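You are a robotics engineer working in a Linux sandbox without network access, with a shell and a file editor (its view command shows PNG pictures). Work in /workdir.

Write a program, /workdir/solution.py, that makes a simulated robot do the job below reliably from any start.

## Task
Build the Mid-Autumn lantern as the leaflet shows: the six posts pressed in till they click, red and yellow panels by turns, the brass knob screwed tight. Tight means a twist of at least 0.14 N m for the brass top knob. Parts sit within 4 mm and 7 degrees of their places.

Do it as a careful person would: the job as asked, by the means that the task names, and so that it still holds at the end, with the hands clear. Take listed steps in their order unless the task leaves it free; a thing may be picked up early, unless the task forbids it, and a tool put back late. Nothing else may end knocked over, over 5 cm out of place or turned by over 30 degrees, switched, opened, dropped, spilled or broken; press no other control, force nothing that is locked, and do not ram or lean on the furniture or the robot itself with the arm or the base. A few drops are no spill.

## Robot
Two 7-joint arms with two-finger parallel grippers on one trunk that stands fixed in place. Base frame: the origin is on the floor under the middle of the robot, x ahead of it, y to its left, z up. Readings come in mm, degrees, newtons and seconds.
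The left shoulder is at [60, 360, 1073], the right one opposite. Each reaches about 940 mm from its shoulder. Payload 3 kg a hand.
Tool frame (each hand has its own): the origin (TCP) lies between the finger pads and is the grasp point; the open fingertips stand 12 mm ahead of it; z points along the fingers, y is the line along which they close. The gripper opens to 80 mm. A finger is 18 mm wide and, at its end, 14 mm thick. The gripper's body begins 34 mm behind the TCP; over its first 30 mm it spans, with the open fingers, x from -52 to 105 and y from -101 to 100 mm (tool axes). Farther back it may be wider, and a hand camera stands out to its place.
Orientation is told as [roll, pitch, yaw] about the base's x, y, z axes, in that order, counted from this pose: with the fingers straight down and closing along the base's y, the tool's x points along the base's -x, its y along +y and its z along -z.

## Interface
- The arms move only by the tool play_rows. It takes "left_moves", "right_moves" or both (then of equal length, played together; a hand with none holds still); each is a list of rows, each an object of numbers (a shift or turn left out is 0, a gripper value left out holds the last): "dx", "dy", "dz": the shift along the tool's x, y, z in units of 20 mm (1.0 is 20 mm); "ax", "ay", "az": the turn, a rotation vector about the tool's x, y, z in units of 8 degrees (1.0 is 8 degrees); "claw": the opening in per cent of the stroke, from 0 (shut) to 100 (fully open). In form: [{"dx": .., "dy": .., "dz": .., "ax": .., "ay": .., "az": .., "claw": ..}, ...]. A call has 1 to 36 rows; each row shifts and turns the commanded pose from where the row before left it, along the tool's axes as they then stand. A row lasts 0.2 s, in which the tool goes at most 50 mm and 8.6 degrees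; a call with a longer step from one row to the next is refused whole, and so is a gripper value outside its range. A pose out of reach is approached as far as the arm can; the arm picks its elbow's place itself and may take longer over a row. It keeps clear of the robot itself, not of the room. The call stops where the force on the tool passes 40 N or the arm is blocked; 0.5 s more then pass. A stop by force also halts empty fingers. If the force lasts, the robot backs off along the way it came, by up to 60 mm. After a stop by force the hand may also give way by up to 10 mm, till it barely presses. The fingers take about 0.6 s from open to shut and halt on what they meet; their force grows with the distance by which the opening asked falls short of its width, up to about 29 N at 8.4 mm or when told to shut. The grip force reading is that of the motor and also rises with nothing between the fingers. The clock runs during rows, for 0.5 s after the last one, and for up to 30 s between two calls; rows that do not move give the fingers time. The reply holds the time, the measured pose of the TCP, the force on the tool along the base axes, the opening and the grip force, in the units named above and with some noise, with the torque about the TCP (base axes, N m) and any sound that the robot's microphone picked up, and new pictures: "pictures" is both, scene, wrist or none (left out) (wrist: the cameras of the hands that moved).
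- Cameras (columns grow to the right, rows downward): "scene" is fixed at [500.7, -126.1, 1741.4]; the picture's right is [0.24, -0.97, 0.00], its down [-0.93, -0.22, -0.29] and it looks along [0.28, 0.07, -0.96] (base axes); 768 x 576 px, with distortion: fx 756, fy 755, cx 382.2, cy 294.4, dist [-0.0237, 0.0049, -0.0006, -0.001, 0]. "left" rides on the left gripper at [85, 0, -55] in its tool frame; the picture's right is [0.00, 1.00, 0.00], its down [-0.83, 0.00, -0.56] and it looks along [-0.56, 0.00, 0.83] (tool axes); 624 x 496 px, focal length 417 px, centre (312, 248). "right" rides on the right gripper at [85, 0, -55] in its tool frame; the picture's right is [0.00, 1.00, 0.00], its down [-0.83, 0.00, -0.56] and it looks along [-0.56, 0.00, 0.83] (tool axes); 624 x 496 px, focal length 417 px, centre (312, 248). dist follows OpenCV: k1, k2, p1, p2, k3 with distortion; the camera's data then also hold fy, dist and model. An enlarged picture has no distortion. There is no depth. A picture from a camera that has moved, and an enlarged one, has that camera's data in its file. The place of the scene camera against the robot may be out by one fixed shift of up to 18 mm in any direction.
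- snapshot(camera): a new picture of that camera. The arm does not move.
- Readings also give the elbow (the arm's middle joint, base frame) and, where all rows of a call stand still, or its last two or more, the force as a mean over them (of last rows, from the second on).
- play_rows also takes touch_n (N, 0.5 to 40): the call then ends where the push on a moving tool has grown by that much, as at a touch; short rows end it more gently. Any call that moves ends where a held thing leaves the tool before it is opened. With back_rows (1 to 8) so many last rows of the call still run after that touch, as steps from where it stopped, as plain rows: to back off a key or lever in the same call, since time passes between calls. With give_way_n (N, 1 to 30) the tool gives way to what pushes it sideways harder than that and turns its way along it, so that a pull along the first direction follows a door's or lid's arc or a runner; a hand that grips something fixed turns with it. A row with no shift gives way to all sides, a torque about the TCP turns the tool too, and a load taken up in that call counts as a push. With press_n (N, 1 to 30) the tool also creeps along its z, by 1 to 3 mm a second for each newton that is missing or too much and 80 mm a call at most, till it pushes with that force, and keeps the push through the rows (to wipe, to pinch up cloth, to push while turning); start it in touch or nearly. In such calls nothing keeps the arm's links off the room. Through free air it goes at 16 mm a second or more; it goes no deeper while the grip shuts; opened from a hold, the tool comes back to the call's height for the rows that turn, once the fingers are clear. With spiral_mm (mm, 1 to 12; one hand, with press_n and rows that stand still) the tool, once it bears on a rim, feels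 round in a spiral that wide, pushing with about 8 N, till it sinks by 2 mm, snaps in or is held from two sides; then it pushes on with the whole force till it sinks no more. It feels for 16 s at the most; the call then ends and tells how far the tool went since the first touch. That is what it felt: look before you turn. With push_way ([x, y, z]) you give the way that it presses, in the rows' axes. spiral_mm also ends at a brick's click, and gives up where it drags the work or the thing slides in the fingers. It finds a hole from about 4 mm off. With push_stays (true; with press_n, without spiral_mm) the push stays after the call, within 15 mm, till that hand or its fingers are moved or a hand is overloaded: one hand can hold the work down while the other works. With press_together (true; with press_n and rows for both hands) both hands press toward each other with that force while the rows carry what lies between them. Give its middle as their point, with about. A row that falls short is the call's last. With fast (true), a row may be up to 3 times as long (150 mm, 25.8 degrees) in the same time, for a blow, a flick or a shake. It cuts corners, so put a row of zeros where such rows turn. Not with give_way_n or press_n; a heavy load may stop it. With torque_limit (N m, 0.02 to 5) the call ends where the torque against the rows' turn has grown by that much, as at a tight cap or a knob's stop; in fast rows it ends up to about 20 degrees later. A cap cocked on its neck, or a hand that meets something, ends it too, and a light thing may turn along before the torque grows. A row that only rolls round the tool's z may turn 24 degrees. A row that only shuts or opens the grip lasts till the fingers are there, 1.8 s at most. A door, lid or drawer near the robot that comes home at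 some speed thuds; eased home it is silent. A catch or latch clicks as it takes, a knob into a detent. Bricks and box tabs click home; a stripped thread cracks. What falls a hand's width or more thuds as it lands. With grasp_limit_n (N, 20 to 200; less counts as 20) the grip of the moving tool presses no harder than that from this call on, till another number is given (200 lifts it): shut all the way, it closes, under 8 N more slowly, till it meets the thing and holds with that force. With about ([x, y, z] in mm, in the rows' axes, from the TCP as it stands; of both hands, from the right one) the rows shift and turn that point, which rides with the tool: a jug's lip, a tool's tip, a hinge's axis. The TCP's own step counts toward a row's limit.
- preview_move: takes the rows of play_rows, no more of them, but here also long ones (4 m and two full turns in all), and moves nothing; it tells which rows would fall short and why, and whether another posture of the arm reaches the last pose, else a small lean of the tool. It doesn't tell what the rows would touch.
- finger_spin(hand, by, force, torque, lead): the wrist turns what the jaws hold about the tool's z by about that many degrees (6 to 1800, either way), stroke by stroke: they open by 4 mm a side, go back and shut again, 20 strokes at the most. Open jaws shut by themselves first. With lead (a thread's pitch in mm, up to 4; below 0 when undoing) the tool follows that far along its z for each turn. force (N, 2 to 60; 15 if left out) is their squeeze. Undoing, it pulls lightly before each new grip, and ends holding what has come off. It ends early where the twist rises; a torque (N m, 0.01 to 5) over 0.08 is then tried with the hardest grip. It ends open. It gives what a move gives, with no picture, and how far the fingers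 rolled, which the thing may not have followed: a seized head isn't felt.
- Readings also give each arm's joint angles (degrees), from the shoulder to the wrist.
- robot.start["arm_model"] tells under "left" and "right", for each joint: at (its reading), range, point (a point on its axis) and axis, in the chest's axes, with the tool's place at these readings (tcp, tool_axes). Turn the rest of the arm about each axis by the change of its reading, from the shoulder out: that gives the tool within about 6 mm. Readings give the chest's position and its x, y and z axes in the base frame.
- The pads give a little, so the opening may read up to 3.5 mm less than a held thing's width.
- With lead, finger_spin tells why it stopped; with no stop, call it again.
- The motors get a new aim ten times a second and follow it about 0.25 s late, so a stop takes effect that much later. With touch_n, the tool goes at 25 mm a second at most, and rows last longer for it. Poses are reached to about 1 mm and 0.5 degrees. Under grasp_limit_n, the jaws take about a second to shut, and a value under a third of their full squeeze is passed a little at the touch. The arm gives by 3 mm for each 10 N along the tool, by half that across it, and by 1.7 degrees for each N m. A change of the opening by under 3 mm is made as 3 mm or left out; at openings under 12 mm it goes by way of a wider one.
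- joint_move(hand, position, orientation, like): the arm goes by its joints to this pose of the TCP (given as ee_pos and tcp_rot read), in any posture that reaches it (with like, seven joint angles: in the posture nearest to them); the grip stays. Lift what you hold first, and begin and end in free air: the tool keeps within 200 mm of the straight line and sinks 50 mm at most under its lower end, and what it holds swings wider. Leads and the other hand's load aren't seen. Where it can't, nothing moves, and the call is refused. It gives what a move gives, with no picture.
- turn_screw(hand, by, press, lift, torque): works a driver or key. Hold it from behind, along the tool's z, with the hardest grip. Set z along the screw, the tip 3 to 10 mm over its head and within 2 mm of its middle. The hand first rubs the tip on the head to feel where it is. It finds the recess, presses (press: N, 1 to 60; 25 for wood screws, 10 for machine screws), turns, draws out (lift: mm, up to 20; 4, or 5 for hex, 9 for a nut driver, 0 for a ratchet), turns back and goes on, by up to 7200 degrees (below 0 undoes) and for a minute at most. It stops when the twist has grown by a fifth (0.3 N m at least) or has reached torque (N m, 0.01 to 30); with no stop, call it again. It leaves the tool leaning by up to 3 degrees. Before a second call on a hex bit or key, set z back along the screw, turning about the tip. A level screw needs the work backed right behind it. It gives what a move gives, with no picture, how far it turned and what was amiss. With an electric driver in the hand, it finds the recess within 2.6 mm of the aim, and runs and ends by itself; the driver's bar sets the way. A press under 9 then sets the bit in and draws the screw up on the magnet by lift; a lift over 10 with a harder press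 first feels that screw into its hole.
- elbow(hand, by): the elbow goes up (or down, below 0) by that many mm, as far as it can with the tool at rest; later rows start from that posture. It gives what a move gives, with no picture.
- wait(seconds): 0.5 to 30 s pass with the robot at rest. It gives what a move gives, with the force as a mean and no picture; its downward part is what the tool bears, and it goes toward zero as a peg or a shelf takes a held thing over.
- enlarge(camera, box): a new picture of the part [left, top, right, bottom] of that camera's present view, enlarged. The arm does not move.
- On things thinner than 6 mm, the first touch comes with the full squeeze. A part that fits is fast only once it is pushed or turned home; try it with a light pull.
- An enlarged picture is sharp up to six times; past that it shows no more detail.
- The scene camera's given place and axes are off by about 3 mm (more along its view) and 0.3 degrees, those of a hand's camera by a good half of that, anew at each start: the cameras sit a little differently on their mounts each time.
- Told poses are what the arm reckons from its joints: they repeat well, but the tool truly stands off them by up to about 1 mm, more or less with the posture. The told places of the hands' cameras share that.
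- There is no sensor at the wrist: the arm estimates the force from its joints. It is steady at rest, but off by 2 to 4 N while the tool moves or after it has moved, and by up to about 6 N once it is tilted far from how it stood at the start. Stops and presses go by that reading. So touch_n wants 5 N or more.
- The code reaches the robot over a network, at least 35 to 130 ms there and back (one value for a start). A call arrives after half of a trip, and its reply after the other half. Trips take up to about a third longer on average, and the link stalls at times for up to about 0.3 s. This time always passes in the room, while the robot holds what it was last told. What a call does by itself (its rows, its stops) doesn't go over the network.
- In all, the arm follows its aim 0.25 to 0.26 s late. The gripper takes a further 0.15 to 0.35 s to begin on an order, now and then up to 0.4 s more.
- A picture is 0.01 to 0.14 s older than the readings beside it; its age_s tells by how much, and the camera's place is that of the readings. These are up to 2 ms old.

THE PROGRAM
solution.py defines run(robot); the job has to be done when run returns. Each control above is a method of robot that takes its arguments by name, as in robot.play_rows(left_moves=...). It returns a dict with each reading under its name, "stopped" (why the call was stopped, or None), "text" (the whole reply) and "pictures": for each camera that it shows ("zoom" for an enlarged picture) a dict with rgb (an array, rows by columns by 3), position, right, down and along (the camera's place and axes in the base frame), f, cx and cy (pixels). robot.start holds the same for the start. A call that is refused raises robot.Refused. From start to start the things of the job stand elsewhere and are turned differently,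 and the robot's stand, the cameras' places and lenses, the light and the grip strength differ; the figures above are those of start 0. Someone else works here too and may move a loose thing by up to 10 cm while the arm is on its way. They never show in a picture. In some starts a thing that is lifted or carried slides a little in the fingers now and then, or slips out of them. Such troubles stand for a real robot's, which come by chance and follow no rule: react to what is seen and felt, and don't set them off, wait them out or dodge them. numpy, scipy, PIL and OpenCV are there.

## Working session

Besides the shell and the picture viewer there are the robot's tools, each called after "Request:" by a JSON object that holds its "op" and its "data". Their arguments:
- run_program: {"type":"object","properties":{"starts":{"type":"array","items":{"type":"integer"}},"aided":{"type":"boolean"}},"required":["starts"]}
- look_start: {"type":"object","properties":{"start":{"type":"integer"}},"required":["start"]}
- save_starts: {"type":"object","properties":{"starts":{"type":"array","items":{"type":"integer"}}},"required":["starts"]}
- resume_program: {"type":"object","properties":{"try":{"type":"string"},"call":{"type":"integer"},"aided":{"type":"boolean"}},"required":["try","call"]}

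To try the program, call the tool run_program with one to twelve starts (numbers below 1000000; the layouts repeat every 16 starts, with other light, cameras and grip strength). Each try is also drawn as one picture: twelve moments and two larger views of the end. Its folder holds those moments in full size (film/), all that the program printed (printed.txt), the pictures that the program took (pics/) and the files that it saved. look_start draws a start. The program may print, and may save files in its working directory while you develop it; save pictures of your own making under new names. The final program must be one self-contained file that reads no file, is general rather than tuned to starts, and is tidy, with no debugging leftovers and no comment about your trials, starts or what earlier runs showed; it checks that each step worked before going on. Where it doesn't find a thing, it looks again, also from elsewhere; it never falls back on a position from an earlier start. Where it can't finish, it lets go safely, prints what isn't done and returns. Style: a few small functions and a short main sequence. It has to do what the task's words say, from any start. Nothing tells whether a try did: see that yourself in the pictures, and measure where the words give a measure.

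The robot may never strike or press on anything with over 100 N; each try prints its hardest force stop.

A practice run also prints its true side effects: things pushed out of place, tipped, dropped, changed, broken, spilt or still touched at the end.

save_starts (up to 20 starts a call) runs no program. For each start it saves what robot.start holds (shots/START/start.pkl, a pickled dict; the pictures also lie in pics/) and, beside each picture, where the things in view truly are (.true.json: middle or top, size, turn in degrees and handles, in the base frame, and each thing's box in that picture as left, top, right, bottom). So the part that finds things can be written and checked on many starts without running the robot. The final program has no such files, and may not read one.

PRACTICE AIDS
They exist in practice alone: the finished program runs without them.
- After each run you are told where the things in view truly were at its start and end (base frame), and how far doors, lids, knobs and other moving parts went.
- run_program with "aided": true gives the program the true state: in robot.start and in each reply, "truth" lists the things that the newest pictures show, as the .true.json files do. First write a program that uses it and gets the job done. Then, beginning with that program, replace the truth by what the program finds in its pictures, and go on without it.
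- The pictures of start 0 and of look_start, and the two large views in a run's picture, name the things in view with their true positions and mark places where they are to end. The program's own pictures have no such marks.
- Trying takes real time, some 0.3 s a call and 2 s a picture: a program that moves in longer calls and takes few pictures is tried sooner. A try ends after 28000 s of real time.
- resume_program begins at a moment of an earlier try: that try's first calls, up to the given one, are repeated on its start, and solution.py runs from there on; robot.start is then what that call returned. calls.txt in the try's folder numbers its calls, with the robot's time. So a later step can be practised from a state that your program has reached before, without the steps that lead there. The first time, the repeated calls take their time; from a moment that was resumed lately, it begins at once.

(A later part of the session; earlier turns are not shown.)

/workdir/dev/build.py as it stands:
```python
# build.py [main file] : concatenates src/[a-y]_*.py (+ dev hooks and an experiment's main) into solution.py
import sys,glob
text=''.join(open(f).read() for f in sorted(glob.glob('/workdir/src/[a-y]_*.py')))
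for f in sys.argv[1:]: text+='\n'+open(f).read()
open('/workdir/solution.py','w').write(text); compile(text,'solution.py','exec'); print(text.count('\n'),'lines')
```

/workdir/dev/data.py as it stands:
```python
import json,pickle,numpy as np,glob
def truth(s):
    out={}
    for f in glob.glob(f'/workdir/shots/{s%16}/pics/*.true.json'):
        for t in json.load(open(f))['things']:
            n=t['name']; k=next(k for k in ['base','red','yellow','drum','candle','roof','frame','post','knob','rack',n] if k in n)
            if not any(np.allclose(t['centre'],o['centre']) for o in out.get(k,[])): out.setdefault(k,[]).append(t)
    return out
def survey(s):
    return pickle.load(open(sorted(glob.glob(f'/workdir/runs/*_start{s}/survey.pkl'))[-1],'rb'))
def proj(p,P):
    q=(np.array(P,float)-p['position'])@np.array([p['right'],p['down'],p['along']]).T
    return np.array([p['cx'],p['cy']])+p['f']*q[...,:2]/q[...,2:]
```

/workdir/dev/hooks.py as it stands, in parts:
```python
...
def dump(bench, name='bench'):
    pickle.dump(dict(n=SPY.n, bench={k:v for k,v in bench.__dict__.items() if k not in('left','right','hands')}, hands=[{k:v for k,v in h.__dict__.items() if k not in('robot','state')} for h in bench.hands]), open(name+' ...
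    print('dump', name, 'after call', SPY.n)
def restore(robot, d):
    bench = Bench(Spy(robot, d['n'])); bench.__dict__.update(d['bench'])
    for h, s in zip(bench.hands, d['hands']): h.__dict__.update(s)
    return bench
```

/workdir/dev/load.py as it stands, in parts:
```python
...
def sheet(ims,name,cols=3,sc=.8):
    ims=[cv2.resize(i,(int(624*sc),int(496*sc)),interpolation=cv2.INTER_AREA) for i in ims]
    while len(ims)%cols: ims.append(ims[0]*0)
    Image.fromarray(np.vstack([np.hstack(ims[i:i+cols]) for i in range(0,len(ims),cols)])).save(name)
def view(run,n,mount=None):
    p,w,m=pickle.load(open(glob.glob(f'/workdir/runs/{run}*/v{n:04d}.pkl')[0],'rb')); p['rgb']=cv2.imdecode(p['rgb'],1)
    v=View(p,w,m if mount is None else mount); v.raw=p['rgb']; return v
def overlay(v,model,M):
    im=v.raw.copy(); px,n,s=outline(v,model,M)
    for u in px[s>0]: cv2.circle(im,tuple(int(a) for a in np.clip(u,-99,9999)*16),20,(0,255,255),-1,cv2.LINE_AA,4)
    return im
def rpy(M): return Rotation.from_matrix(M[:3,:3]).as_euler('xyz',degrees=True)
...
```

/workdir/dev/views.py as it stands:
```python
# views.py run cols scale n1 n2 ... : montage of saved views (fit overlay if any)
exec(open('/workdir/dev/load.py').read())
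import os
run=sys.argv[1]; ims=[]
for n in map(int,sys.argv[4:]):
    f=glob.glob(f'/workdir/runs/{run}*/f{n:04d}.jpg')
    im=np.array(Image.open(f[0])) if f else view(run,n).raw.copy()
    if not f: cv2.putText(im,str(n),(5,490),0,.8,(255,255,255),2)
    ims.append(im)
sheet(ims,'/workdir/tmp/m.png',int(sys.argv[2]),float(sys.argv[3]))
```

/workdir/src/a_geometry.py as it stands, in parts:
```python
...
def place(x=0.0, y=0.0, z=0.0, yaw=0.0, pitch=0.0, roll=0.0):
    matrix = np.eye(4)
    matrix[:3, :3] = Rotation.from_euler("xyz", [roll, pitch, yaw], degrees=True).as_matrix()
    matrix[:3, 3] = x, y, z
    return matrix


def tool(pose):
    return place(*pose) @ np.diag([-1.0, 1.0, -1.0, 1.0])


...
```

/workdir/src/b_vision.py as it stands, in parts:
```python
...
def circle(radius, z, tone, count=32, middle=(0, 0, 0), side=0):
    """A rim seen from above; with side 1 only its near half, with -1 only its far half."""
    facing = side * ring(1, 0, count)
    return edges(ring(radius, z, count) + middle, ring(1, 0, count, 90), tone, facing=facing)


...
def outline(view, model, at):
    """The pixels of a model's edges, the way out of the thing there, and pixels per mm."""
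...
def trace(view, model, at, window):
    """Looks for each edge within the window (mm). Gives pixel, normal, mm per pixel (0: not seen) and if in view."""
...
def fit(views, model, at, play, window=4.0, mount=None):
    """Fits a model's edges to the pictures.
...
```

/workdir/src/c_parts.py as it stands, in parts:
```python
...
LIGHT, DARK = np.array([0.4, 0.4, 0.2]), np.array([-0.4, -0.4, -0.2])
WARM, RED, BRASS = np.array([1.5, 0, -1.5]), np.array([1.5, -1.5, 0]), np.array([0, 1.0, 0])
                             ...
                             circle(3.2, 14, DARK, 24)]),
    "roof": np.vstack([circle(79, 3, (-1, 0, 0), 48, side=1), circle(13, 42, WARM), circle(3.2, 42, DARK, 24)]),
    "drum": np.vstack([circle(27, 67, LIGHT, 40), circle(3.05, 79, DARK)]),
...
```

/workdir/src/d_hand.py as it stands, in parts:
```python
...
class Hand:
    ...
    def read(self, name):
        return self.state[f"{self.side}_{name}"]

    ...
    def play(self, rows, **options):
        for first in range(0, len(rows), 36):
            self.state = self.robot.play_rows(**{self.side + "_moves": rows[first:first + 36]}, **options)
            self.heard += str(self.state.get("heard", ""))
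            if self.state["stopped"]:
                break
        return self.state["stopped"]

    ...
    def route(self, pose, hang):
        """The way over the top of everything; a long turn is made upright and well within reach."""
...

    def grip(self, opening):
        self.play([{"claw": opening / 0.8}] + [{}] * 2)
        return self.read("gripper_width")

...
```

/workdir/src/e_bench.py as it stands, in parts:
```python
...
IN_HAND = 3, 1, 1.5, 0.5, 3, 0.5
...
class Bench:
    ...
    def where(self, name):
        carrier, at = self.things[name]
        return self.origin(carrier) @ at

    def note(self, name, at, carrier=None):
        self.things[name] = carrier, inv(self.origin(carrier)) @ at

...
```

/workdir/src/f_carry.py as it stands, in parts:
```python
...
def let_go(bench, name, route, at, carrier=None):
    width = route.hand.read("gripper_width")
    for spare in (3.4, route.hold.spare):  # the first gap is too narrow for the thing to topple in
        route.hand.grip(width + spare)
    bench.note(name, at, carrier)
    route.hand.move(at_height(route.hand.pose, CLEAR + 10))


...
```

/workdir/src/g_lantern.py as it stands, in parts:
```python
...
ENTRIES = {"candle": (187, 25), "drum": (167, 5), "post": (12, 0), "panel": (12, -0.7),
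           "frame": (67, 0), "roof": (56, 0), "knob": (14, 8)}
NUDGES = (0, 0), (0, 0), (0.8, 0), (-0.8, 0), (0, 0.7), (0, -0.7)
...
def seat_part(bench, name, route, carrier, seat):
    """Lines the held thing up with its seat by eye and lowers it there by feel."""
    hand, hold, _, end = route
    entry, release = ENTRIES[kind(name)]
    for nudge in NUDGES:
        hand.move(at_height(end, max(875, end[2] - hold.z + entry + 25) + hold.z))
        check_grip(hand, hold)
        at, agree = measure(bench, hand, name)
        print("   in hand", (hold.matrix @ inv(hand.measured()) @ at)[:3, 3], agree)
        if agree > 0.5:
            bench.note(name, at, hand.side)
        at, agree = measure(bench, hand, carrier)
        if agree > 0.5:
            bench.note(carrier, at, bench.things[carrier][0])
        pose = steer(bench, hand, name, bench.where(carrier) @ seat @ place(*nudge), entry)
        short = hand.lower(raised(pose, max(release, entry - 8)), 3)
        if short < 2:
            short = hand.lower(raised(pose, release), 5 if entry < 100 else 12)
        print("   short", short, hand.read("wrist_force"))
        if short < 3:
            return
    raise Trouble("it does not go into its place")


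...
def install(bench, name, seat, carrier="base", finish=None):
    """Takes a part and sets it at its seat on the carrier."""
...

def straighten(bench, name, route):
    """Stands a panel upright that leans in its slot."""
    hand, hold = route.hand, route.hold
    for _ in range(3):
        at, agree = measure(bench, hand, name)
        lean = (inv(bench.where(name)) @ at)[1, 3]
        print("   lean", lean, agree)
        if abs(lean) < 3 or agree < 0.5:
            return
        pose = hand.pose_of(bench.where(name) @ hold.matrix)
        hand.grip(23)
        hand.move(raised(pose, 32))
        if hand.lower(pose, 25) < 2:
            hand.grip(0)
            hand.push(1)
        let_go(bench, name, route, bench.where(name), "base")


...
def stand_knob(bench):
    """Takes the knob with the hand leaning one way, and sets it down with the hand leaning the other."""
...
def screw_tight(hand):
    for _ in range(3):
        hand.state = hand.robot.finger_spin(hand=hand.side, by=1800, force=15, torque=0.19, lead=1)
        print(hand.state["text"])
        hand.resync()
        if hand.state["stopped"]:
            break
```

```bash
cd /workdir && cut -c1-210 runs/020_start0/log.txt | sed -n '14,75p'
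```

```text
386 r enlarge 0 {'camera': 'right', 'box': [249, 218, 375, 319]} ['stopped', '4.91 times; it has an f, cx and cy of its own'] [1.2s]
   fit [386] [686.78  12.92 873.63] rpy[  0.11   0.19 -94.95] moved[ 0.07  0.11 -0.18] agree 1.00
387 r enlarge 0 {'camera': 'right', 'box': [102, 156, 372, 370]} ['stopped', '2.31 times; it has an f, cx and cy of its own'] [1.9s]
   fit [387] [627.75  17.38 719.96] rpy[ 0.    0.   25.16] moved[ 0.05 -0.54  0.  ] agree 0.79
388 r play_rows 3 {} t647.7 [685.7, 3.8, 991.5] [0.1, 30.1, -94.9] F[0.6, 0.2, 1.4] w3.2 g28.7 q[36.0, 29.3, -11.9, 94.6, 43.6, 48.5, 93.8]   [3.9s]
389 r play_rows 7 {'touch_n': 6} t653.1 [685.8, 4.2, 883.9] [0.1, 30.1, -94.9] F[0.3, 0.1, 1.3] w3.2 g29.0 q[33.5, 38.6, -7.8, 95.0, 49.9, 40.3, 85.6]   [16.2s]
390 r play_rows 5 {'touch_n': 6} t654.7 [685.9, 3.3, 877.7] [0.1, 30.1, -94.9] F[0.5, -0.1, 1.5] w3.2 g29.3 q[33.3, 39.1, -7.5, 95.0, 50.3, 39.9, 85.1]   [5.3s]
391 r play_rows 4 {'touch_n': 6} t656.1 [685.2, 3.1, 872.7] [0.1, 30.1, -94.9] F[0.9, -0.2, 1.4] w3.2 g29.3 q[33.1, 39.6, -7.3, 95.0, 50.6, 39.5, 84.7]   [3.6s]
392 r play_rows 4 {'touch_n': 6} t657.5 [685.3, 3.2, 868.1] [0.1, 30.1, -94.9] F[1.1, 0.0, 1.1] w3.2 g28.7 q[33.0, 40.0, -7.1, 94.9, 50.8, 39.1, 84.3]   [3.4s]
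393 r play_rows 6 {'touch_n': 6} t659.3 [685.0, 3.3, 857.8] [0.1, 30.1, -94.9] F[1.7, -0.8, 1.1] w3.2 g28.8 q[32.8, 41.1, -6.6, 94.6, 51.4, 38.5, 83.6]   [6.0s]
394 r play_rows 3 {'touch_n': 6} t660.7 [685.1, 3.2, 852.5] [0.1, 30.1, -94.9] F[2.1, -0.8, 2.1] w3.2 g28.8 q[32.6, 41.6, -6.4, 94.5, 51.6, 38.1, 83.2]   [6.3s]
395 r play_rows 3 {} t662.0 [685.0, 3.2, 852.5] [0.1, 30.1, -94.9] F[2.0, -0.7, 1.8] w6.8 g0.1 q[32.6, 41.6, -6.4, 94.5, 51.7, 38.1, 83.2]   [4.7s]
396 r play_rows 3 {} t663.4 [685.0, 3.3, 852.5] [0.1, 30.1, -94.9] F[2.0, -0.7, 1.8] w11.5 g0.0 q[32.6, 41.6, -6.4, 94.5, 51.7, 38.1, 83.2]   [3.0s]
397 r play_rows 5 {} t665.0 [685.0, 3.0, 953.6] [0.1, 30.1, -94.9] F[-0.8, -0.7, 0.2] w11.5 g0.1 q[35.9, 32.1, -11.5, 95.6, 46.4, 45.6, 90.5]   [2.4s]
398 r enlarge 0 {'camera': 'right', 'box': [77, 147, 381, 388]} ['stopped', '2.05 times; it has an f, cx and cy of its own'] [1.0s]
   fit [398] [627.72  17.49 719.96] rpy[ 0.    0.   25.14] moved[0.09 0.45 0.  ] agree 0.88
399 r enlarge 0 {'camera': 'right', 'box': [230, 230, 396, 362]} ['stopped', '3.76 times; it has an f, cx and cy of its own'] [1.0s]
   fit [399] [685.37  12.71 736.96] rpy[ -0.    0.  -94.9] moved[ 0.23 -0.15  0.  ] agree 1.00
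400 r enlarge 0 {'camera': 'right', 'box': [230, 230, 396, 362]} ['stopped', '3.76 times; it has an f, cx and cy of its own'] [1.0s]
   fit [400] [685.39  12.71 736.96] rpy[  0.     0.   -94.88] moved[ 0.25 -0.16  0.  ] agree 1.00
401 r play_rows 36 {} t673.6 [630.3, 44.3, 953.2] [-0.1, -0.2, 118.1] F[-0.5, -1.3, 1.4] w11.5 g0.0 q[25.3, 33.6, 12.3, 88.9, -7.8, 58.3, -78.3]   [11.1s]
402 r play_rows 11 {} t676.5 [653.8, 71.3, 953.9] [-0.3, 30.0, 145.1] F[-1.6, -1.1, 1.2] w11.5 g0.2 q[38.2, 36.9, 4.3, 85.8, -39.0, 56.3, -81.7]   [5.0s]
403 r enlarge 0 {'camera': 'right', 'box': [230, 230, 396, 362]} ['stopped', '3.76 times; it has an f, cx and cy of its own'] [1.0s]
   fit [403] [656.83  60.1  736.96] rpy[  0.     0.   145.01] moved[0.07 0.13 0.  ] agree 0.97
404 r play_rows 3 {} t678.3 [653.7, 71.3, 953.9] [-0.3, 29.9, 145.0] F[-1.6, -1.1, 1.3] w22.7 g0.1 q[38.2, 36.8, 4.3, 85.8, -39.0, 56.2, -81.7]   [2.4s]
405 r play_rows 4 {} t679.7 [653.5, 71.3, 884.9] [-0.3, 29.9, 145.1] F[-0.2, -0.4, 2.1] w22.7 g0.1 q[38.5, 42.6, 3.2, 86.3, -41.6, 50.9, -77.5]   [2.0s]
406 r play_rows 4 {'touch_n': 6} t682.0 [653.5, 71.6, 852.9] [-0.3, 29.9, 145.0] F[-0.3, 0.0, 3.6] w22.7 g0.1 q[38.8, 45.8, 2.6, 85.5, -42.7, 48.8, -75.7]   [3.3s]
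407 r play_rows 3 {} t683.6 [653.5, 71.6, 852.9] [-0.3, 29.9, 145.0] F[-0.3, 0.0, 3.7] w3.2 g29.2 q[38.8, 45.8, 2.6, 85.5, -42.6, 48.8, -75.7]   [6.3s]
408 r play_rows 3 {} t684.9 [653.5, 71.6, 852.9] [-0.3, 29.9, 145.0] F[-0.1, -0.3, 6.2] w3.2 g29.4 q[38.8, 45.8, 2.6, 85.5, -42.6, 48.8, -75.7]   [6.3s]
409 r play_rows 3 {} t686.1 [653.5, 71.5, 851.9] [-0.3, 29.9, 145.0] F[-0.3, -0.1, 3.9] w6.8 g0.0 q[38.9, 45.9, 2.6, 85.5, -42.7, 48.8, -75.7]   [4.5s]
410 r play_rows 3 {} t687.5 [653.5, 71.5, 852.0] [-0.3, 29.9, 145.0] F[-0.3, -0.1, 3.9] w11.5 g0.0 q[38.9, 45.9, 2.6, 85.5, -42.7, 48.8, -75.7]   [5.0s]
411 r play_rows 5 {} t689.1 [653.3, 70.8, 953.9] [-0.3, 30.0, 145.0] F[-0.1, 0.8, -0.1] w11.5 g0.1 q[37.8, 36.8, 4.9, 86.0, -39.4, 56.3, -81.5]   [5.4s]
412 r enlarge 0 {'camera': 'right', 'box': [229, 230, 395, 362]} ['stopped', '3.76 times; it has an f, cx and cy of its own'] [0.8s]
   fit [412] [665.55  72.63 736.96] rpy[  0.     0.   145.28] moved[-0.01  0.02  0.  ] agree 0.97
413 r play_rows 3 {} t691.0 [653.4, 71.0, 953.5] [-0.3, 30.0, 145.0] F[-0.1, 0.8, -0.1] w22.7 g0.1 q[37.8, 36.8, 4.9, 85.9, -39.4, 56.3, -81.5]   [3.0s]
414 r play_rows 4 {} t692.4 [653.8, 71.6, 884.7] [-0.3, 30.0, 145.0] F[0.0, 0.0, 0.7] w22.7 g0.0 q[39.5, 42.7, 1.9, 86.2, -40.6, 50.6, -78.0]   [2.4s]
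415 r play_rows 4 {'touch_n': 6} t694.7 [653.5, 71.5, 852.6] [-0.3, 30.0, 145.0] F[0.8, -0.5, 2.7] w22.7 g0.1 q[39.8, 45.8, 1.4, 85.7, -41.7, 48.4, -76.1]   [4.0s]
416 r play_rows 3 {} t696.1 [653.5, 71.5, 852.6] [-0.3, 30.0, 145.1] F[0.8, -0.5, 2.8] w3.2 g28.9 q[39.8, 45.8, 1.4, 85.7, -41.7, 48.4, -76.2]   [5.5s]
417 r play_rows 3 {} t697.3 [653.5, 71.5, 852.6] [-0.3, 30.0, 145.1] F[1.1, -0.8, 5.2] w3.2 g29.2 q[39.8, 45.8, 1.4, 85.6, -41.7, 48.4, -76.1]   [5.3s]
418 r play_rows 3 {} t699.0 [653.7, 71.4, 852.0] [-0.3, 30.0, 145.1] F[1.1, -0.6, 2.5] w6.8 g0.0 q[39.8, 45.9, 1.3, 85.6, -41.7, 48.3, -76.1]   [7.5s]
419 r play_rows 3 {} t700.6 [653.8, 70.6, 851.8] [-0.3, 30.0, 145.1] F[0.9, -0.1, 2.1] w11.5 g0.1 q[39.7, 45.8, 1.3, 85.8, -41.8, 48.2, -76.1]   [7.4s]
420 r play_rows 5 {} t702.3 [652.9, 71.5, 953.5] [-0.1, 30.0, 145.1] F[0.8, -0.3, 1.5] w11.5 g0.0 q[38.8, 36.8, 3.6, 85.9, -38.6, 56.1, -81.9]   [4.5s]
421 r enlarge 0 {'camera': 'right', 'box': [229, 228, 395, 361]} ['stopped', '3.73 times; it has an f, cx and cy of its own'] [0.9s]
   fit [421] [665.65  72.59 736.96] rpy[  0.     0.   145.18] moved[ 0.09 -0.02  0.  ] agree 1.00
422 r play_rows 3 {} t703.9 [653.0, 71.6, 953.4] [-0.1, 30.0, 145.1] F[0.8, -0.3, 1.5] w22.7 g0.1 q[38.8, 36.8, 3.6, 85.9, -38.6, 56.1, -81.9]   [2.4s]
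423 r play_rows 4 {} t705.3 [653.9, 71.2, 884.1] [-0.1, 30.0, 145.2] F[-0.6, -0.3, 2.0] w22.7 g0.0 q[39.1, 42.8, 2.5, 86.1, -41.1, 50.9, -77.8]   [2.2s]
424 r play_rows 3 {} t706.5 [653.4, 70.9, 886.9] [-0.1, 30.0, 145.1] F[-0.4, -0.3, 0.9] w22.7 g0.1 q[39.1, 42.4, 2.5, 86.3, -41.0, 51.0, -77.9]   [1.8s]
425 r play_rows 4 {'touch_n': 6} t708.8 [653.2, 70.9, 854.6] [-0.1, 30.0, 145.1] F[-0.3, -0.2, 3.1] w22.7 g0.1 q[39.4, 45.5, 1.9, 85.7, -42.1, 48.8, -76.1]   [3.6s]
426 r play_rows 3 {} t710.6 [653.2, 70.9, 854.7] [-0.1, 30.0, 145.1] F[-0.3, -0.2, 3.2] w3.2 g29.5 q[39.4, 45.5, 1.9, 85.8, -42.1, 48.8, -76.1]   [7.9s]
427 r play_rows 3 {} t711.8 [653.2, 71.0, 854.7] [-0.2, 30.0, 145.1] F[-0.1, -0.4, 5.8] w3.2 g29.2 q[39.4, 45.5, 1.9, 85.7, -42.1, 48.8, -76.1]   [6.4s]
428 r play_rows 3 {} t713.0 [653.2, 71.1, 853.6] [-0.2, 30.0, 145.1] F[0.0, -0.5, 3.4] w6.8 g0.0 q[39.4, 45.6, 1.9, 85.7, -42.2, 48.7, -76.0]   [5.6s]
429 r play_rows 3 {} t714.5 [653.2, 71.1, 853.7] [-0.2, 30.0, 145.1] F[0.0, -0.4, 3.3] w11.5 g0.1 q[39.4, 45.6, 1.9, 85.7, -42.2, 48.7, -76.0]   [5.4s]
430 r play_rows 5 {} t716.1 [653.6, 70.9, 955.2] [-0.2, 30.0, 145.1] F[0.0, -0.4, -0.1] w11.5 g0.1 q[38.3, 36.7, 4.2, 85.8, -38.9, 56.4, -81.8]   [4.3s]
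431 r play_rows 28 {} t722.3 [479.0, -450.6, 1082.1] [-0.1, 0.1, 0.0] F[0.4, 0.1, 0.9] w11.5 g0.0 q[-5.6, -21.2, -6.0, 139.2, -2.6, 62.0, -10.1]   [9.9s]
432 r play_rows 3 {} t723.5 [480.6, -450.1, 1079.6] [-0.1, 0.1, 0.1] F[-0.2, -0.6, 1.7] w11.5 g0.0 q[-5.6, -20.8, -6.0, 139.2, -2.6, 61.6, -10.1]   [1.8s]
433 l play_rows 21 {} t728.3 [568.1, 12.0, 955.2] [-0.1, 29.8, -95.2] F[0.2, 0.6, 0.5] w11.2 g0.0 q[30.6, 29.6, 12.9, 94.2, -30.0, 78.6, -40.4]   [8.4s]
434 l enlarge 0 {'camera': 'left', 'box': [230, 227, 395, 358]} ['stopped', '3.78 times; it has an f, cx and cy of its own'] [0.8s]
   fit [434] [576.62  22.61 736.96] rpy[  0.     0.   -94.75] moved[-0.24  0.19  0.  ] agree 1.00
435 l play_rows 3 {} t730.2 [568.1, 12.2, 955.2] [-0.1, 29.8, -95.2] F[0.2, 0.7, 0.5] w23.4 g0.0 q[30.6, 29.6, 13.0, 94.2, -30.0, 78.6, -40.4]   [3.2s]
436 l play_rows 4 {} t731.6 [568.1, 12.2, 886.3] [-0.1, 29.8, -95.2] F[0.8, 2.8, -0.3] w23.4 g0.2 q[30.8, 35.2, 12.1, 95.7, -32.0, 72.3, -37.2]   [2.6s]
437 l play_rows 4 {'touch_n': 6} t733.9 [567.9, 12.3, 854.4] [-0.1, 29.8, -95.2] F[0.3, 0.9, 0.1] w23.4 g0.1 q[31.1, 38.2, 11.5, 95.7, -32.9, 69.7, -35.8]   [4.4s]
438 l play_rows 3 {} t735.5 [567.9, 12.3, 854.5] [-0.1, 29.8, -95.2] F[0.4, 0.9, 0.1] w3.2 g28.6 q[31.1, 38.2, 11.6, 95.7, -32.9, 69.7, -35.8]   [6.1s]
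```

```bash
cd /workdir && ls runs/020_start0/f*.jpg | sed 's/.*f0*\([0-9]*\).jpg/\1/' | tr '\n' ' '; cut -c1-210 runs/020_start0/log.txt | grep -A42 '^479 '
```

```text
377 386 387 398 399 400 403 412 421 434 443 452 456 464 465 477 478 482 491 502 513 524 535 551 479 l preview_move 6 {} every row is in reach [2.3s]
480 l preview_move 5 {} every row is in reach [0.2s]
481 l play_rows 10 {} t795.6 [809.2, 192.1, 954.2] [0.1, 11.9, 164.8] F[-1.1, -1.4, -0.5] w21.2 g0.0 q[-7.4, 43.3, 26.8, 79.8, -22.4, 50.0, -171.4]   [4.8s]
482 l enlarge 0 {'camera': 'left', 'box': [160, 54, 460, 292]} ['stopped', '2.08 times; it has an f, cx and cy of its own'] [0.8s]
   fit [482] [805.23 195.14 720.  ] rpy[  0.     0.   157.02] moved[-0.49  0.52  0.  ] agree 0.61
483 l play_rows 3 {} t797.6 [809.1, 191.9, 954.3] [0.1, 11.9, 164.8] F[-1.0, -1.4, -0.5] w45.4 g0.0 q[-7.3, 43.3, 26.7, 79.8, -22.4, 50.0, -171.3]   [3.5s]
484 l play_rows 6 {} t799.4 [805.7, 192.9, 796.3] [0.0, 12.1, 156.9] F[-0.6, 0.3, -0.5] w45.4 g0.1 q[-6.5, 57.6, 24.1, 79.5, -28.2, 36.7, -176.6]   [3.2s]
485 l play_rows 3 {} t800.6 [805.2, 195.2, 796.3] [0.0, 12.1, 157.0] F[-0.2, 0.8, -0.7] w45.4 g0.0 q[-6.7, 57.5, 24.1, 79.7, -28.2, 36.5, -176.7]   [2.1s]
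486 l play_rows 4 {'touch_n': 6} t802.9 [805.1, 195.2, 763.9] [0.0, 12.1, 157.0] F[-0.9, -0.1, -1.1] w45.4 g0.0 q[-5.8, 61.3, 23.0, 77.7, -29.1, 34.6, -176.4]   [4.1s]
487 l play_rows 3 {} t804.5 [805.1, 195.2, 764.0] [0.0, 12.1, 157.0] F[-0.8, 0.2, -1.1] w23.8 g29.0 q[-5.8, 61.3, 23.0, 77.6, -29.1, 34.7, -176.4]   [3.9s]
488 l play_rows 4 {} t805.9 [804.7, 194.8, 788.6] [0.0, 12.1, 157.0] F[-0.2, -0.2, -1.6] w23.8 g28.8 q[-6.6, 58.3, 24.0, 79.4, -28.6, 36.0, -176.5]   [4.0s]
489 l play_rows 14 {} t809.3 [627.1, 18.6, 988.7] [-0.3, 11.9, 175.2] F[0.6, 1.3, -0.6] w23.8 g28.8 q[4.2, 22.3, 30.4, 107.2, -23.8, 45.0, -137.4]   [10.8s]
490 l play_rows 3 {} t810.5 [627.1, 19.0, 992.6] [-0.3, 11.9, 175.2] F[0.8, 0.9, -0.9] w23.8 g29.1 q[4.0, 22.0, 30.5, 107.0, -23.6, 45.4, -137.6]   [3.7s]
491 l enlarge 0 {'camera': 'left', 'box': [0, 0, 624, 496]} ['stopped', '1.00 times; it has an f, cx and cy of its own'] [0.9s]
   fit [491] [630.01  18.95 948.53] rpy[ -0.3    3.53 175.24] moved[2.59 0.05 0.13] agree 0.74
492 l enlarge 0 {'camera': 'left', 'box': [188, 70, 441, 271]} ['stopped', '2.47 times; it has an f, cx and cy of its own'] [1.6s]
493 l play_rows 3 {} t812.3 [627.5, 18.9, 993.0] [-0.1, 8.3, 175.2] F[0.1, 1.7, -2.2] w23.8 g29.1 q[3.6, 23.5, 31.3, 104.2, -21.0, 49.8, -139.9]   [4.3s]
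494 l play_rows 3 {'touch_n': 6} t813.6 [627.6, 19.0, 985.9] [-0.1, 8.4, 175.2] F[-0.3, 1.7, -1.6] w23.8 g28.5 q[3.7, 24.0, 31.1, 104.6, -21.5, 49.0, -139.6]   [4.1s]
495 l play_rows 5 {'touch_n': 6} t815.2 [626.8, 18.3, 979.6] [-0.1, 8.4, 175.2] F[0.5, 1.5, -1.3] w23.8 g28.9 q[3.9, 24.4, 30.9, 104.9, -21.9, 48.3, -139.2]   [5.0s]
496 l play_rows 4 {'touch_n': 6} t816.6 [626.8, 18.4, 974.7] [-0.1, 8.4, 175.2] F[-0.6, 1.9, -0.7] w23.8 g28.8 q[4.0, 24.8, 30.7, 105.1, -22.2, 47.8, -139.0]   [4.1s]
497 l play_rows 4 {'touch_n': 6} t818.0 [627.4, 18.2, 970.3] [-0.1, 8.4, 175.2] F[0.1, 1.3, -1.5] w23.8 g29.0 q[4.2, 25.2, 30.5, 105.2, -22.5, 47.3, -138.8]   [3.9s]
498 l play_rows 6 {'touch_n': 6} t819.8 [628.2, 18.0, 959.3] [0.0, 8.4, 175.3] F[0.7, 2.4, -1.9] w23.8 g28.8 q[4.4, 26.2, 30.1, 105.5, -23.2, 46.1, -138.2]   [8.9s]
499 l play_rows 12 {'touch_n': 6} t821.2 [628.7, 18.3, 950.5] [0.0, 8.2, 175.3] F[1.0, 0.5, -1.2] w23.8 g29.3 q[4.6, 27.1, 29.8, 105.5, -23.7, 45.4, -138.0] stopped in row 4 (left hand): the force on the tool c
500 l play_rows 10 {'touch_n': 6} t823.7 [627.5, 18.2, 915.4] [0.1, 8.3, 175.3] F[-0.3, 0.6, -1.8] w23.8 g29.4 q[5.7, 30.1, 28.2, 106.5, -26.3, 41.7, -136.0] stopped in row 9 (left hand): the force on the tool 
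501 l play_rows 4 {} t825.1 [627.1, 18.3, 993.3] [0.1, 11.8, 175.3] F[-0.6, 0.7, -1.7] w23.8 g29.4 q[3.6, 22.0, 30.9, 107.0, -23.3, 45.4, -137.9]   [9.0s]
502 l enlarge 0 {'camera': 'left', 'box': [0, 0, 624, 496]} ['stopped', '1.00 times; it has an f, cx and cy of its own'] [1.2s]
   fit [502] [630.06  18.16 948.98] rpy[  0.12   4.19 175.29] moved[-0.25  0.19 -0.27] agree 0.72
503 l enlarge 0 {'camera': 'left', 'box': [185, 69, 438, 271]} ['stopped', '2.46 times; it has an f, cx and cy of its own'] [1.5s]
504 l play_rows 3 {} t826.9 [627.2, 18.6, 993.3] [0.2, 7.4, 175.2] F[0.0, 0.6, -1.2] w23.8 g28.6 q[3.1, 23.8, 31.9, 103.7, -20.3, 50.7, -140.5]   [3.5s]
505 l play_rows 3 {'touch_n': 6} t828.2 [627.5, 18.9, 986.2] [0.1, 7.4, 175.3] F[-0.2, 0.5, -1.3] w23.8 g29.0 q[3.2, 24.3, 31.6, 104.0, -20.7, 50.0, -140.2]   [3.0s]
506 l play_rows 5 {'touch_n': 6} t829.8 [627.8, 18.6, 980.7] [0.1, 7.4, 175.3] F[0.5, 0.4, -1.0] w23.8 g28.8 q[3.4, 24.8, 31.4, 104.1, -21.1, 49.4, -139.9]   [3.1s]
507 l play_rows 4 {'touch_n': 6} t831.3 [628.1, 17.7, 975.2] [0.2, 7.4, 175.2] F[0.2, 0.8, -1.1] w23.8 g29.0 q[3.6, 25.4, 31.2, 104.2, -21.5, 48.8, -139.6]   [2.6s]
508 l play_rows 4 {'touch_n': 6} t832.7 [627.9, 18.6, 971.0] [0.2, 7.4, 175.3] F[0.7, 0.7, -0.8] w23.8 g29.3 q[3.6, 25.6, 31.1, 104.5, -21.8, 48.4, -139.5]   [3.1s]
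509 l play_rows 6 {'touch_n': 6} t834.5 [628.0, 17.6, 960.3] [0.2, 7.4, 175.2] F[1.3, 0.7, -0.7] w23.8 g28.4 q[4.0, 26.6, 30.7, 104.7, -22.6, 47.3, -138.9]   [4.9s]
510 l play_rows 12 {'touch_n': 6} t837.4 [627.6, 17.6, 915.4] [0.1, 7.4, 175.3] F[-2.3, -0.6, -1.2] w23.8 g29.2 q[5.3, 30.5, 28.7, 105.8, -25.7, 42.8, -136.6] stopped in row 11 (left hand): the force on the too
511 l play_rows 3 {'touch_n': 6} t838.5 [627.5, 17.4, 915.4] [0.1, 7.5, 175.3] F[-1.5, 0.1, -1.4] w23.8 g28.3 q[5.4, 30.5, 28.7, 105.8, -25.7, 42.8, -136.6] stopped in row 3 (left hand): the force on the tool c
512 l play_rows 4 {} t839.9 [626.7, 18.6, 993.1] [0.3, 11.9, 175.2] F[0.7, 0.5, -3.3] w23.8 g29.0 q[3.4, 22.0, 31.2, 107.3, -23.3, 45.1, -137.9]   [4.6s]
513 l enlarge 0 {'camera': 'left', 'box': [0, 0, 624, 496]} ['stopped', '1.00 times; it has an f, cx and cy of its own'] [0.8s]
   fit [513] [630.43  17.87 949.11] rpy[  0.35   5.06 175.16] moved[ 0.34 -0.09  0.29] agree 0.70
514 l enlarge 0 {'camera': 'left', 'box': [184, 69, 437, 271]} ['stopped', '2.46 times; it has an f, cx and cy of its own'] [1.8s]
515 l play_rows 3 {} t841.7 [625.5, 18.9, 992.9] [0.0, 6.7, 175.2] F[0.1, 0.3, -2.6] w23.8 g28.5 q[2.9, 23.9, 32.2, 103.4, -20.0, 51.5, -140.7]   [2.8s]
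516 l play_rows 3 {'touch_n': 6} t843.0 [626.1, 19.0, 985.9] [0.0, 6.8, 175.2] F[0.0, 0.4, -2.1] w23.8 g29.0 q[3.0, 24.5, 32.0, 103.7, -20.5, 50.8, -140.4]   [3.8s]
517 l play_rows 5 {'touch_n': 6} t844.6 [626.9, 18.7, 979.9] [0.0, 6.7, 175.2] F[-0.4, 1.2, -1.4] w23.8 g28.8 q[3.2, 25.1, 31.7, 103.7, -20.9, 50.2, -140.2]   [3.6s]
```

```bash
cd /workdir && python dev/views.py 020 3 0.85 403 412 452 456 464 465 477 478 482 491 535 551
```

```text
(no output)
```

View /workdir/tmp/m.png

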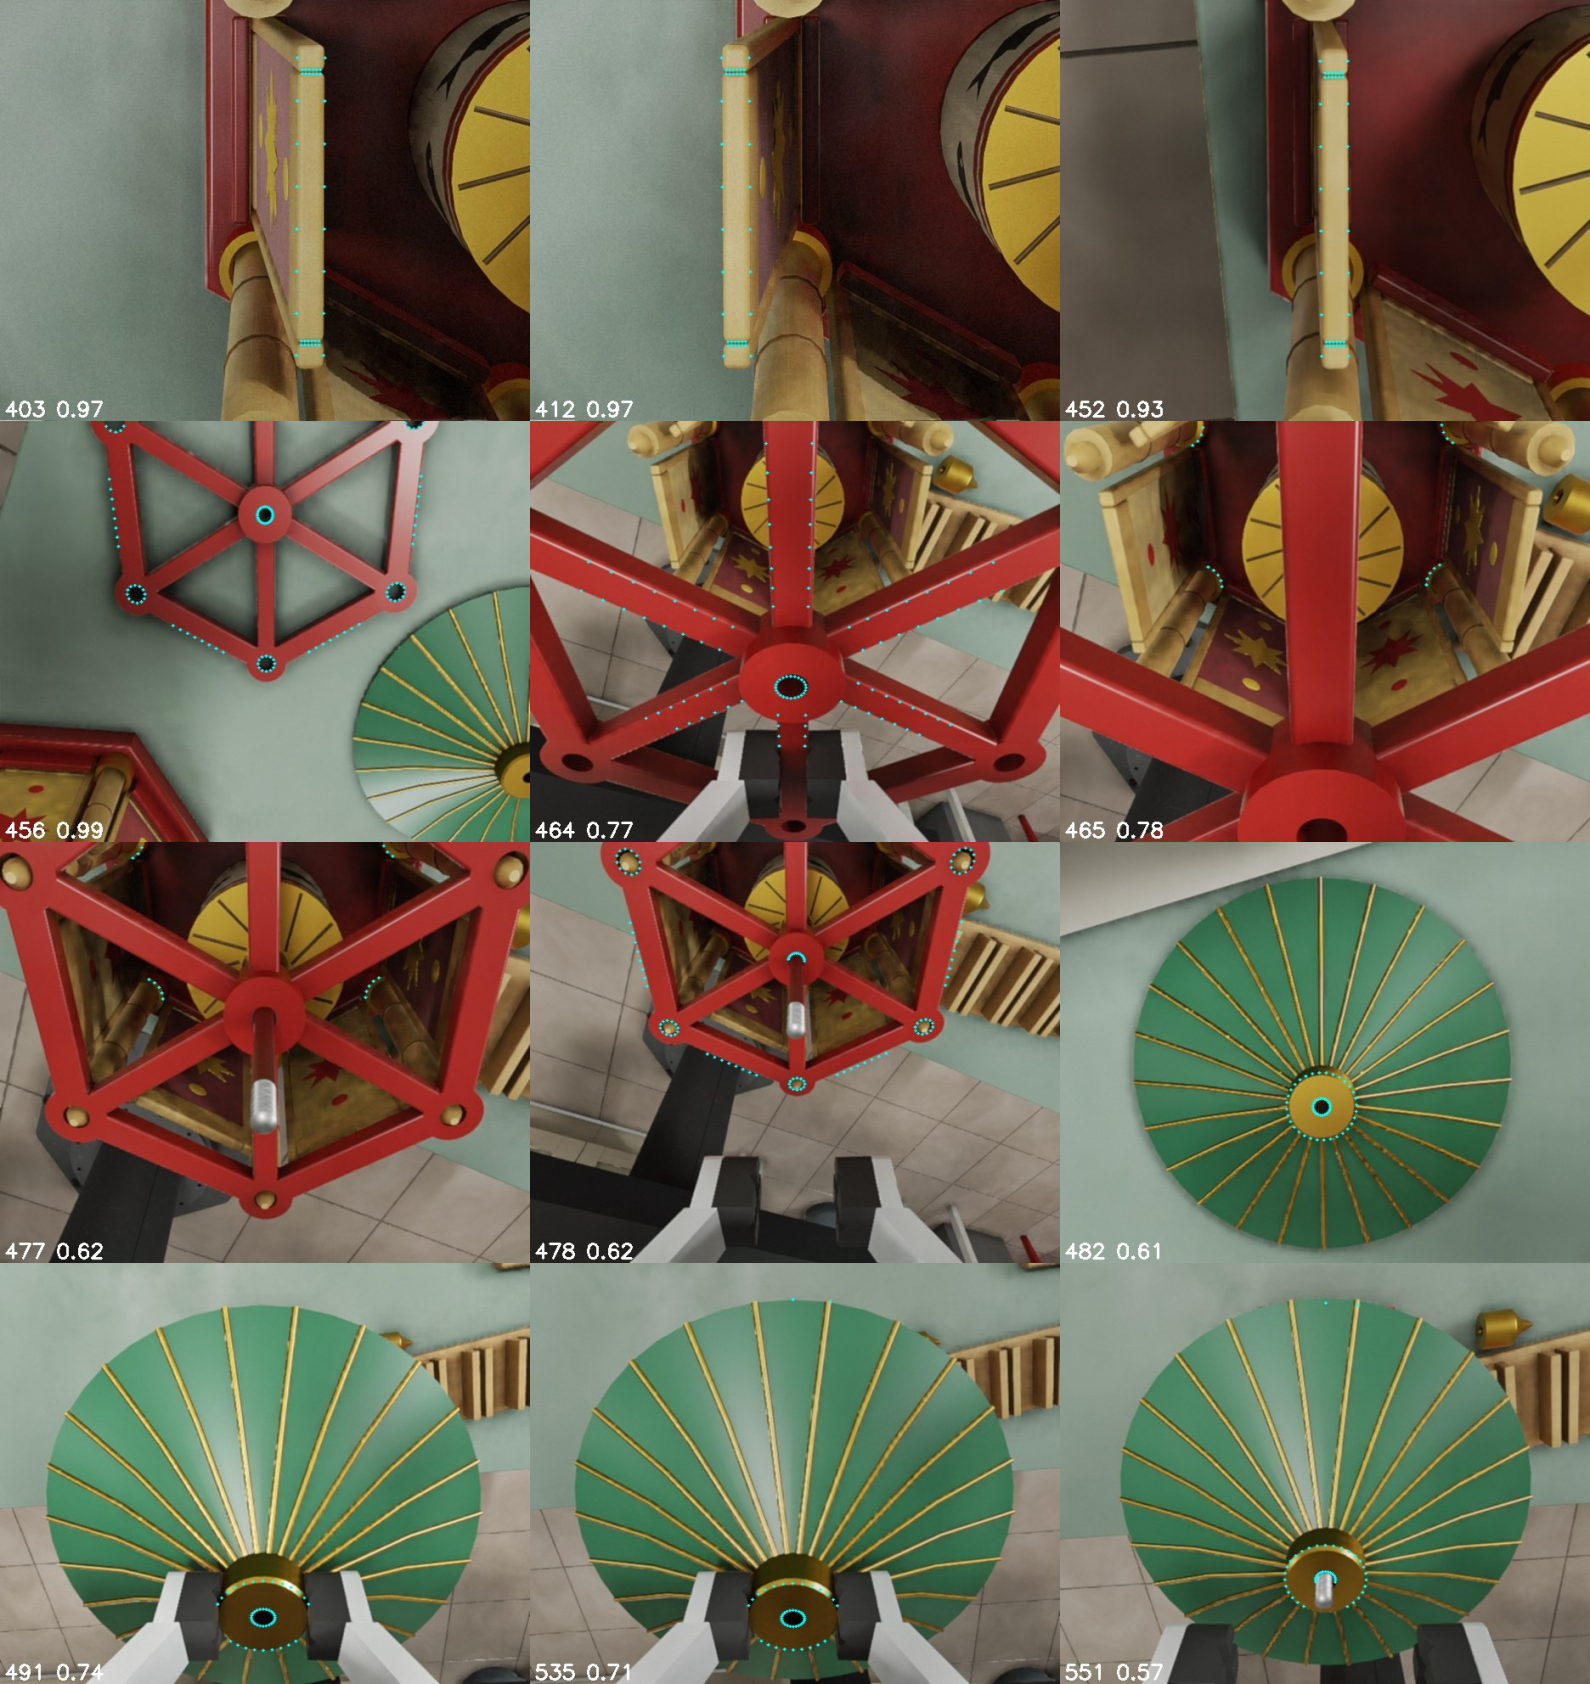

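```bash
cd /workdir
cat > tmp/a.py <<'E'
exec(open('/workdir/dev/load.py').read())
def res(v,m,at,w=2.5):
    f,n,s,sh=trace(v,m,at,w); g=((f-outline(v,m,at)[0])*n).sum(1)*s
    return np.where(s>0,g,np.nan)[sh]
v=view('020',482); at=place(805.2,195.1,720,157)
for nm,m in (('rim',circle(79,3,(-1,0,0),24)),('rimG',circle(79,3,(-1.5,1.5,0),24)),('hub',circle(13,42,WARM,16)),('hubG',circle(13,42,(1.5,-1.5,0),16)),('hubL',circle(12,42,LIGHT,16)),('hole',circle(3.2,42,DARK,12))):
    print(nm,res(v,m,at).round(1))
v=view('020',491); T=tool([627.1, 19.0, 992.6,175.2,11.9,-.3]); at=T@inv(tool((0,0,44.2,0,12)))
M=np.vstack([circle(79,3,(-1.5,1.5,0),48),circle(3.2,42,DARK,24)])
a2,ag=fit([v],M,at,IN_HAND,3); d=inv(at)@a2; print(d[:3,3],rpy(d),ag)
ims=[overlay(v,np.vstack([M,circle(13,42,WARM),circle(13,29,WARM,side=1)]),a2)]
v=view('020',551); at=place(627,17.5,871); a2,ag=fit([v],M,at,(3,3,2,2,2,0),3); print(a2[:3,3],rpy(a2),ag); ims.append(overlay(v,np.vstack([M,circle(13,42,WARM)]),a2))
sheet(ims,'/workdir/tmp/m.png',2,1.2)
E
python tmp/a.py; python -c "
import json;print(json.load(open('/workdir/shots/0/pics/000_scene.true.json'))['things'][1])"
```

```text
rim [ 0.1  0.1  0.  -0.  -0.  -0.1 -0.1 -0.1 -0.1  0.   0.  -0.1 -0.1 -0.  -0.  -0.1 -0.1 -0.  -0.   0.   0.  -0.   0.   0. ]
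rimG [-0.  -0.  -0.  -0.1 -0.1 -0.2 -0.2 -0.2 -0.2 -0.1 -0.1 -0.2 -0.2 -0.1 -0.1 -0.2 -0.1 -0.1 -0.  -0.1 -0.  -0.1 -0.  -0. ]
hub [-0.4 -0.7 -1.  -1.  -0.3 -0.6  1.2  2.2 -0.9 -0.8 -0.7 -0.7 -0.1 -0.8 -0.7 -0.5]
hubG [-0.2 -0.6 -1.1  0.5 -0.1 -0.4  1.3  2.3  2.6 -0.6  0.1 -0.5  0.1 -0.8 -0.8 -0.4]
hubL [ 0.2  0.  -0.1 -0.1 -0.  -0.   2.2 -0.   0.1  0.2  0.1  0.2  0.2  0.   0.2  0.2]
hole [-0.  -0.1 -0.1 -0.1 -0.1 -0.1 -0.  -0.   0.   0.   0.  -0. ]
[ 0.04  0.09 -0.17] [0.09 0.04 0.  ] 0.7796610169491526
[625.58  17.69 870.2 ] [ 0.32 -0.47  0.  ] 0.6944444444444444
{'name': 'red silk panel', 'centre': [626.0, -97.0, 790.0], 'size': [48.0, 4.0, 116.0], 'yaw': 9.0, 'tilt': 1, 'foot_top_z': [732.0, 848.0], 'box': [372, 402, 379, 452]}
```

View /workdir/tmp/m.png

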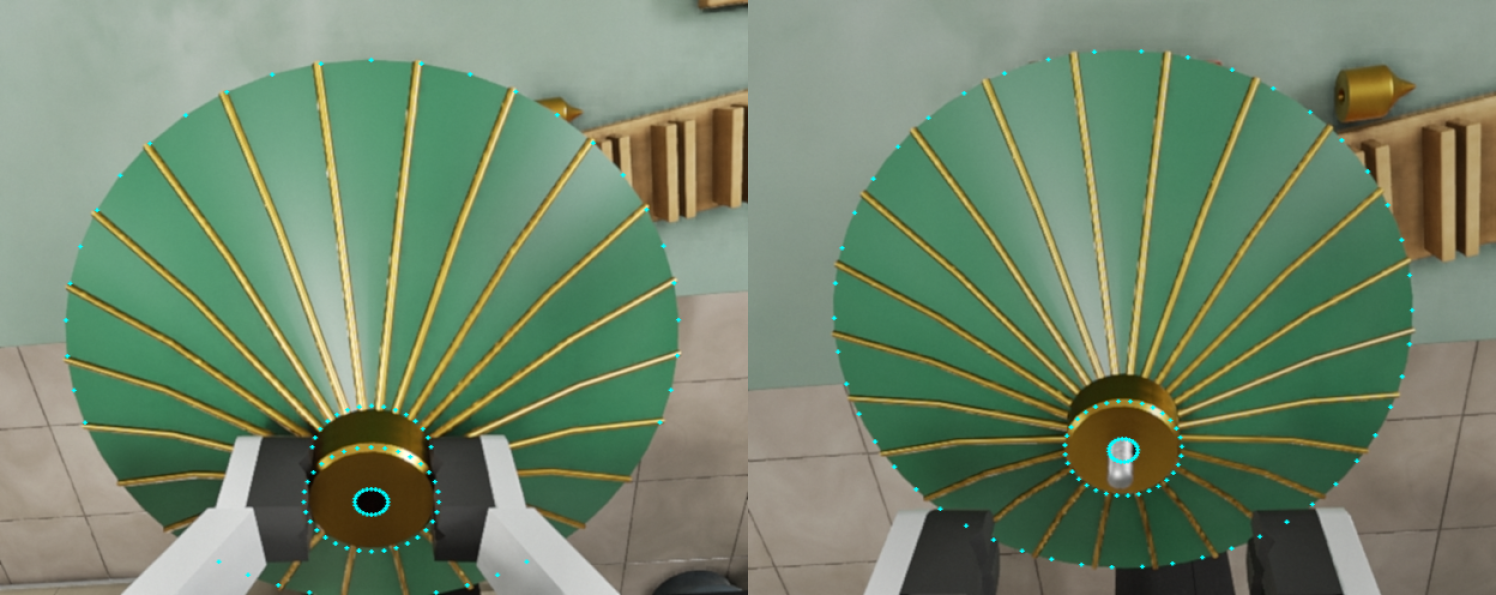

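```bash
cd /workdir && python - <<'E'
s=open('src/c_parts.py').read()
s=s.replace('''np.vstack([circle(79, 3, (-1, 0, 0), 48, side=1), circle(13, 42, WARM), circle(3.2, 42, DARK, 24)])''','''np.vstack([circle(79, 3, -RED, 53), circle(3.2, 42, DARK, 20)])''')
open('src/c_parts.py','w').write(s)
s=open('src/g_lantern.py').read()
s=s.replace('"roof": (56, 0), "knob": (14, 8)','"roof": (53, 0), "knob": (11, 0)')
a=s.index('def straighten('); b=s.index('FLIP = ')
s=s[:a]+s[b:]
s=s.replace('''        if short < 3:
            return
''','''        if short < (10 if name == "knob" else 3):
            return
''').replace("        if short < 2:\n","        if short < 2 and name != 'knob':\n")
open('src/g_lantern.py','w').write(s)
s=open('src/d_hand.py').read()
s=s.replace('''    def grip(self, opening):
        self.play([{"claw": opening / 0.8}] + [{}] * 2)
''','''    def grip(self, *openings):
        self.play([row for opening in openings for row in ({"claw": opening / 0.8}, {}, {})])
''')
open('src/d_hand.py','w').write(s)
s=open('src/f_carry.py').read()
s=s.replace('''    for spare in (3.4, route.hold.spare):  # the first gap is too narrow for the thing to topple in
        route.hand.grip(width + spare)
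''','''    route.hand.grip(width + 3.4, width + route.hold.spare)  # the first gap is too narrow to topple in
''')
open('src/f_carry.py','w').write(s)
E
cat > dev/x5.py <<'E'
def run(robot):
    bench=restore(robot,pickle.load(open('/workdir/runs/020_start0/b8.pkl','rb')))
    bench.things['roof']='base',place(z=151)
    bench.note('lying knob',place(676,-100,720))
    try:
        stand_knob(bench)
        dump(bench,'b9')
        def fin(hand):
            dump(bench,'b10'); screw_tight(hand)
        install(bench,'knob',place(z=42),'roof',fin)
    except Trouble as t: print('TROUBLE',t)
E
python dev/build.py dev/hooks.py dev/x5.py
```

```text
938 lines
```

Request:
{"op": "resume_program", "data": {"try": "020_start0", "call": 551}}

```text
start 0: the program ran to its end; ended at 905 s after 3 calls; force stops 0; side effects: none; picture: runs/021_start0/film.png
truly, at the start (base frame, mm): lantern base middle [824.0, -41.0, 822.0], turned -94.0 degrees; red silk panel middle [626.0, -97.0, 790.0], turned 9.0 degrees; yellow silk panel middle [644.0, -207.0, 790.0], turned 9.0 degrees; red silk panel middle [632.0, -132.0, 790.0], turned 9.0 degrees; shadow drum middle [664.0, 267.0, 759.0], turned 13.0 degrees; yellow silk panel middle [650.0, -244.0, 790.0], turned 9.0 degrees; red silk panel middle [638.0, -169.0, 790.0], turned 9.0 degrees; yellow silk panel middle [657.0, -284.0, 790.0], turned 9.0 degrees; green lantern roof middle [805.0, 195.0, 741.0], turned -90.0 degrees; electric candle middle [674.0, 192.0, 762.0], turned 8.0 degrees; six-sided top frame middle [655.0, 75.0, 727.0], turned -90.0 degrees; bamboo post middle [755.0, -202.0, 797.0], turned 3.0 degrees; bamboo post middle [757.0, -244.0, 797.0], turned 3.0 degrees; bamboo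 post middle [759.0, -286.0, 797.0], turned 3.0 degrees; bamboo post middle [761.0, -328.0, 797.0], turned 3.0 degrees; bamboo post middle [763.0, -370.0, 797.0], turned 3.0 degrees
truly, at the end (base frame, mm): lantern base middle [626.0, 18.0, 822.0], turned -94.0 degrees; red silk panel middle [652.0, -39.0, 794.0], turned 26.0 degrees; green lantern roof middle [625.0, 17.0, 892.0], turned -72.0 degrees; six-sided top frame middle [626.0, 18.0, 864.0], turned -34.0 degrees; bamboo post middle [564.0, -12.0, 802.0], turned -19.0 degrees; bamboo post middle [621.0, -50.0, 802.0], turned -19.0 degrees; bamboo post middle [682.0, -21.0, 803.0], turned 24.0 degrees; brass top knob middle [676.0, -100.0, 731.0], turned -177.0 degrees; panel rack middle [641.0, -189.0, 736.0], turned -81.0 degrees; post rack middle [759.0, -307.0, 734.0], turned -87.0 degrees; black lead middle [632.0, 512.0, 723.0]; lantern leaflet middle [1014.0, -120.0, 853.0], turned -90.0 degrees; black plug middle [721.0, 466.0, 726.0], turned -90.0 degrees; black plug middle [720.0, 558.0, 725.0], turned -90.0 degrees
knob [676.6 -93.2] -82.10000000000005 1.0
TROUBLE there is no way to carry it
```

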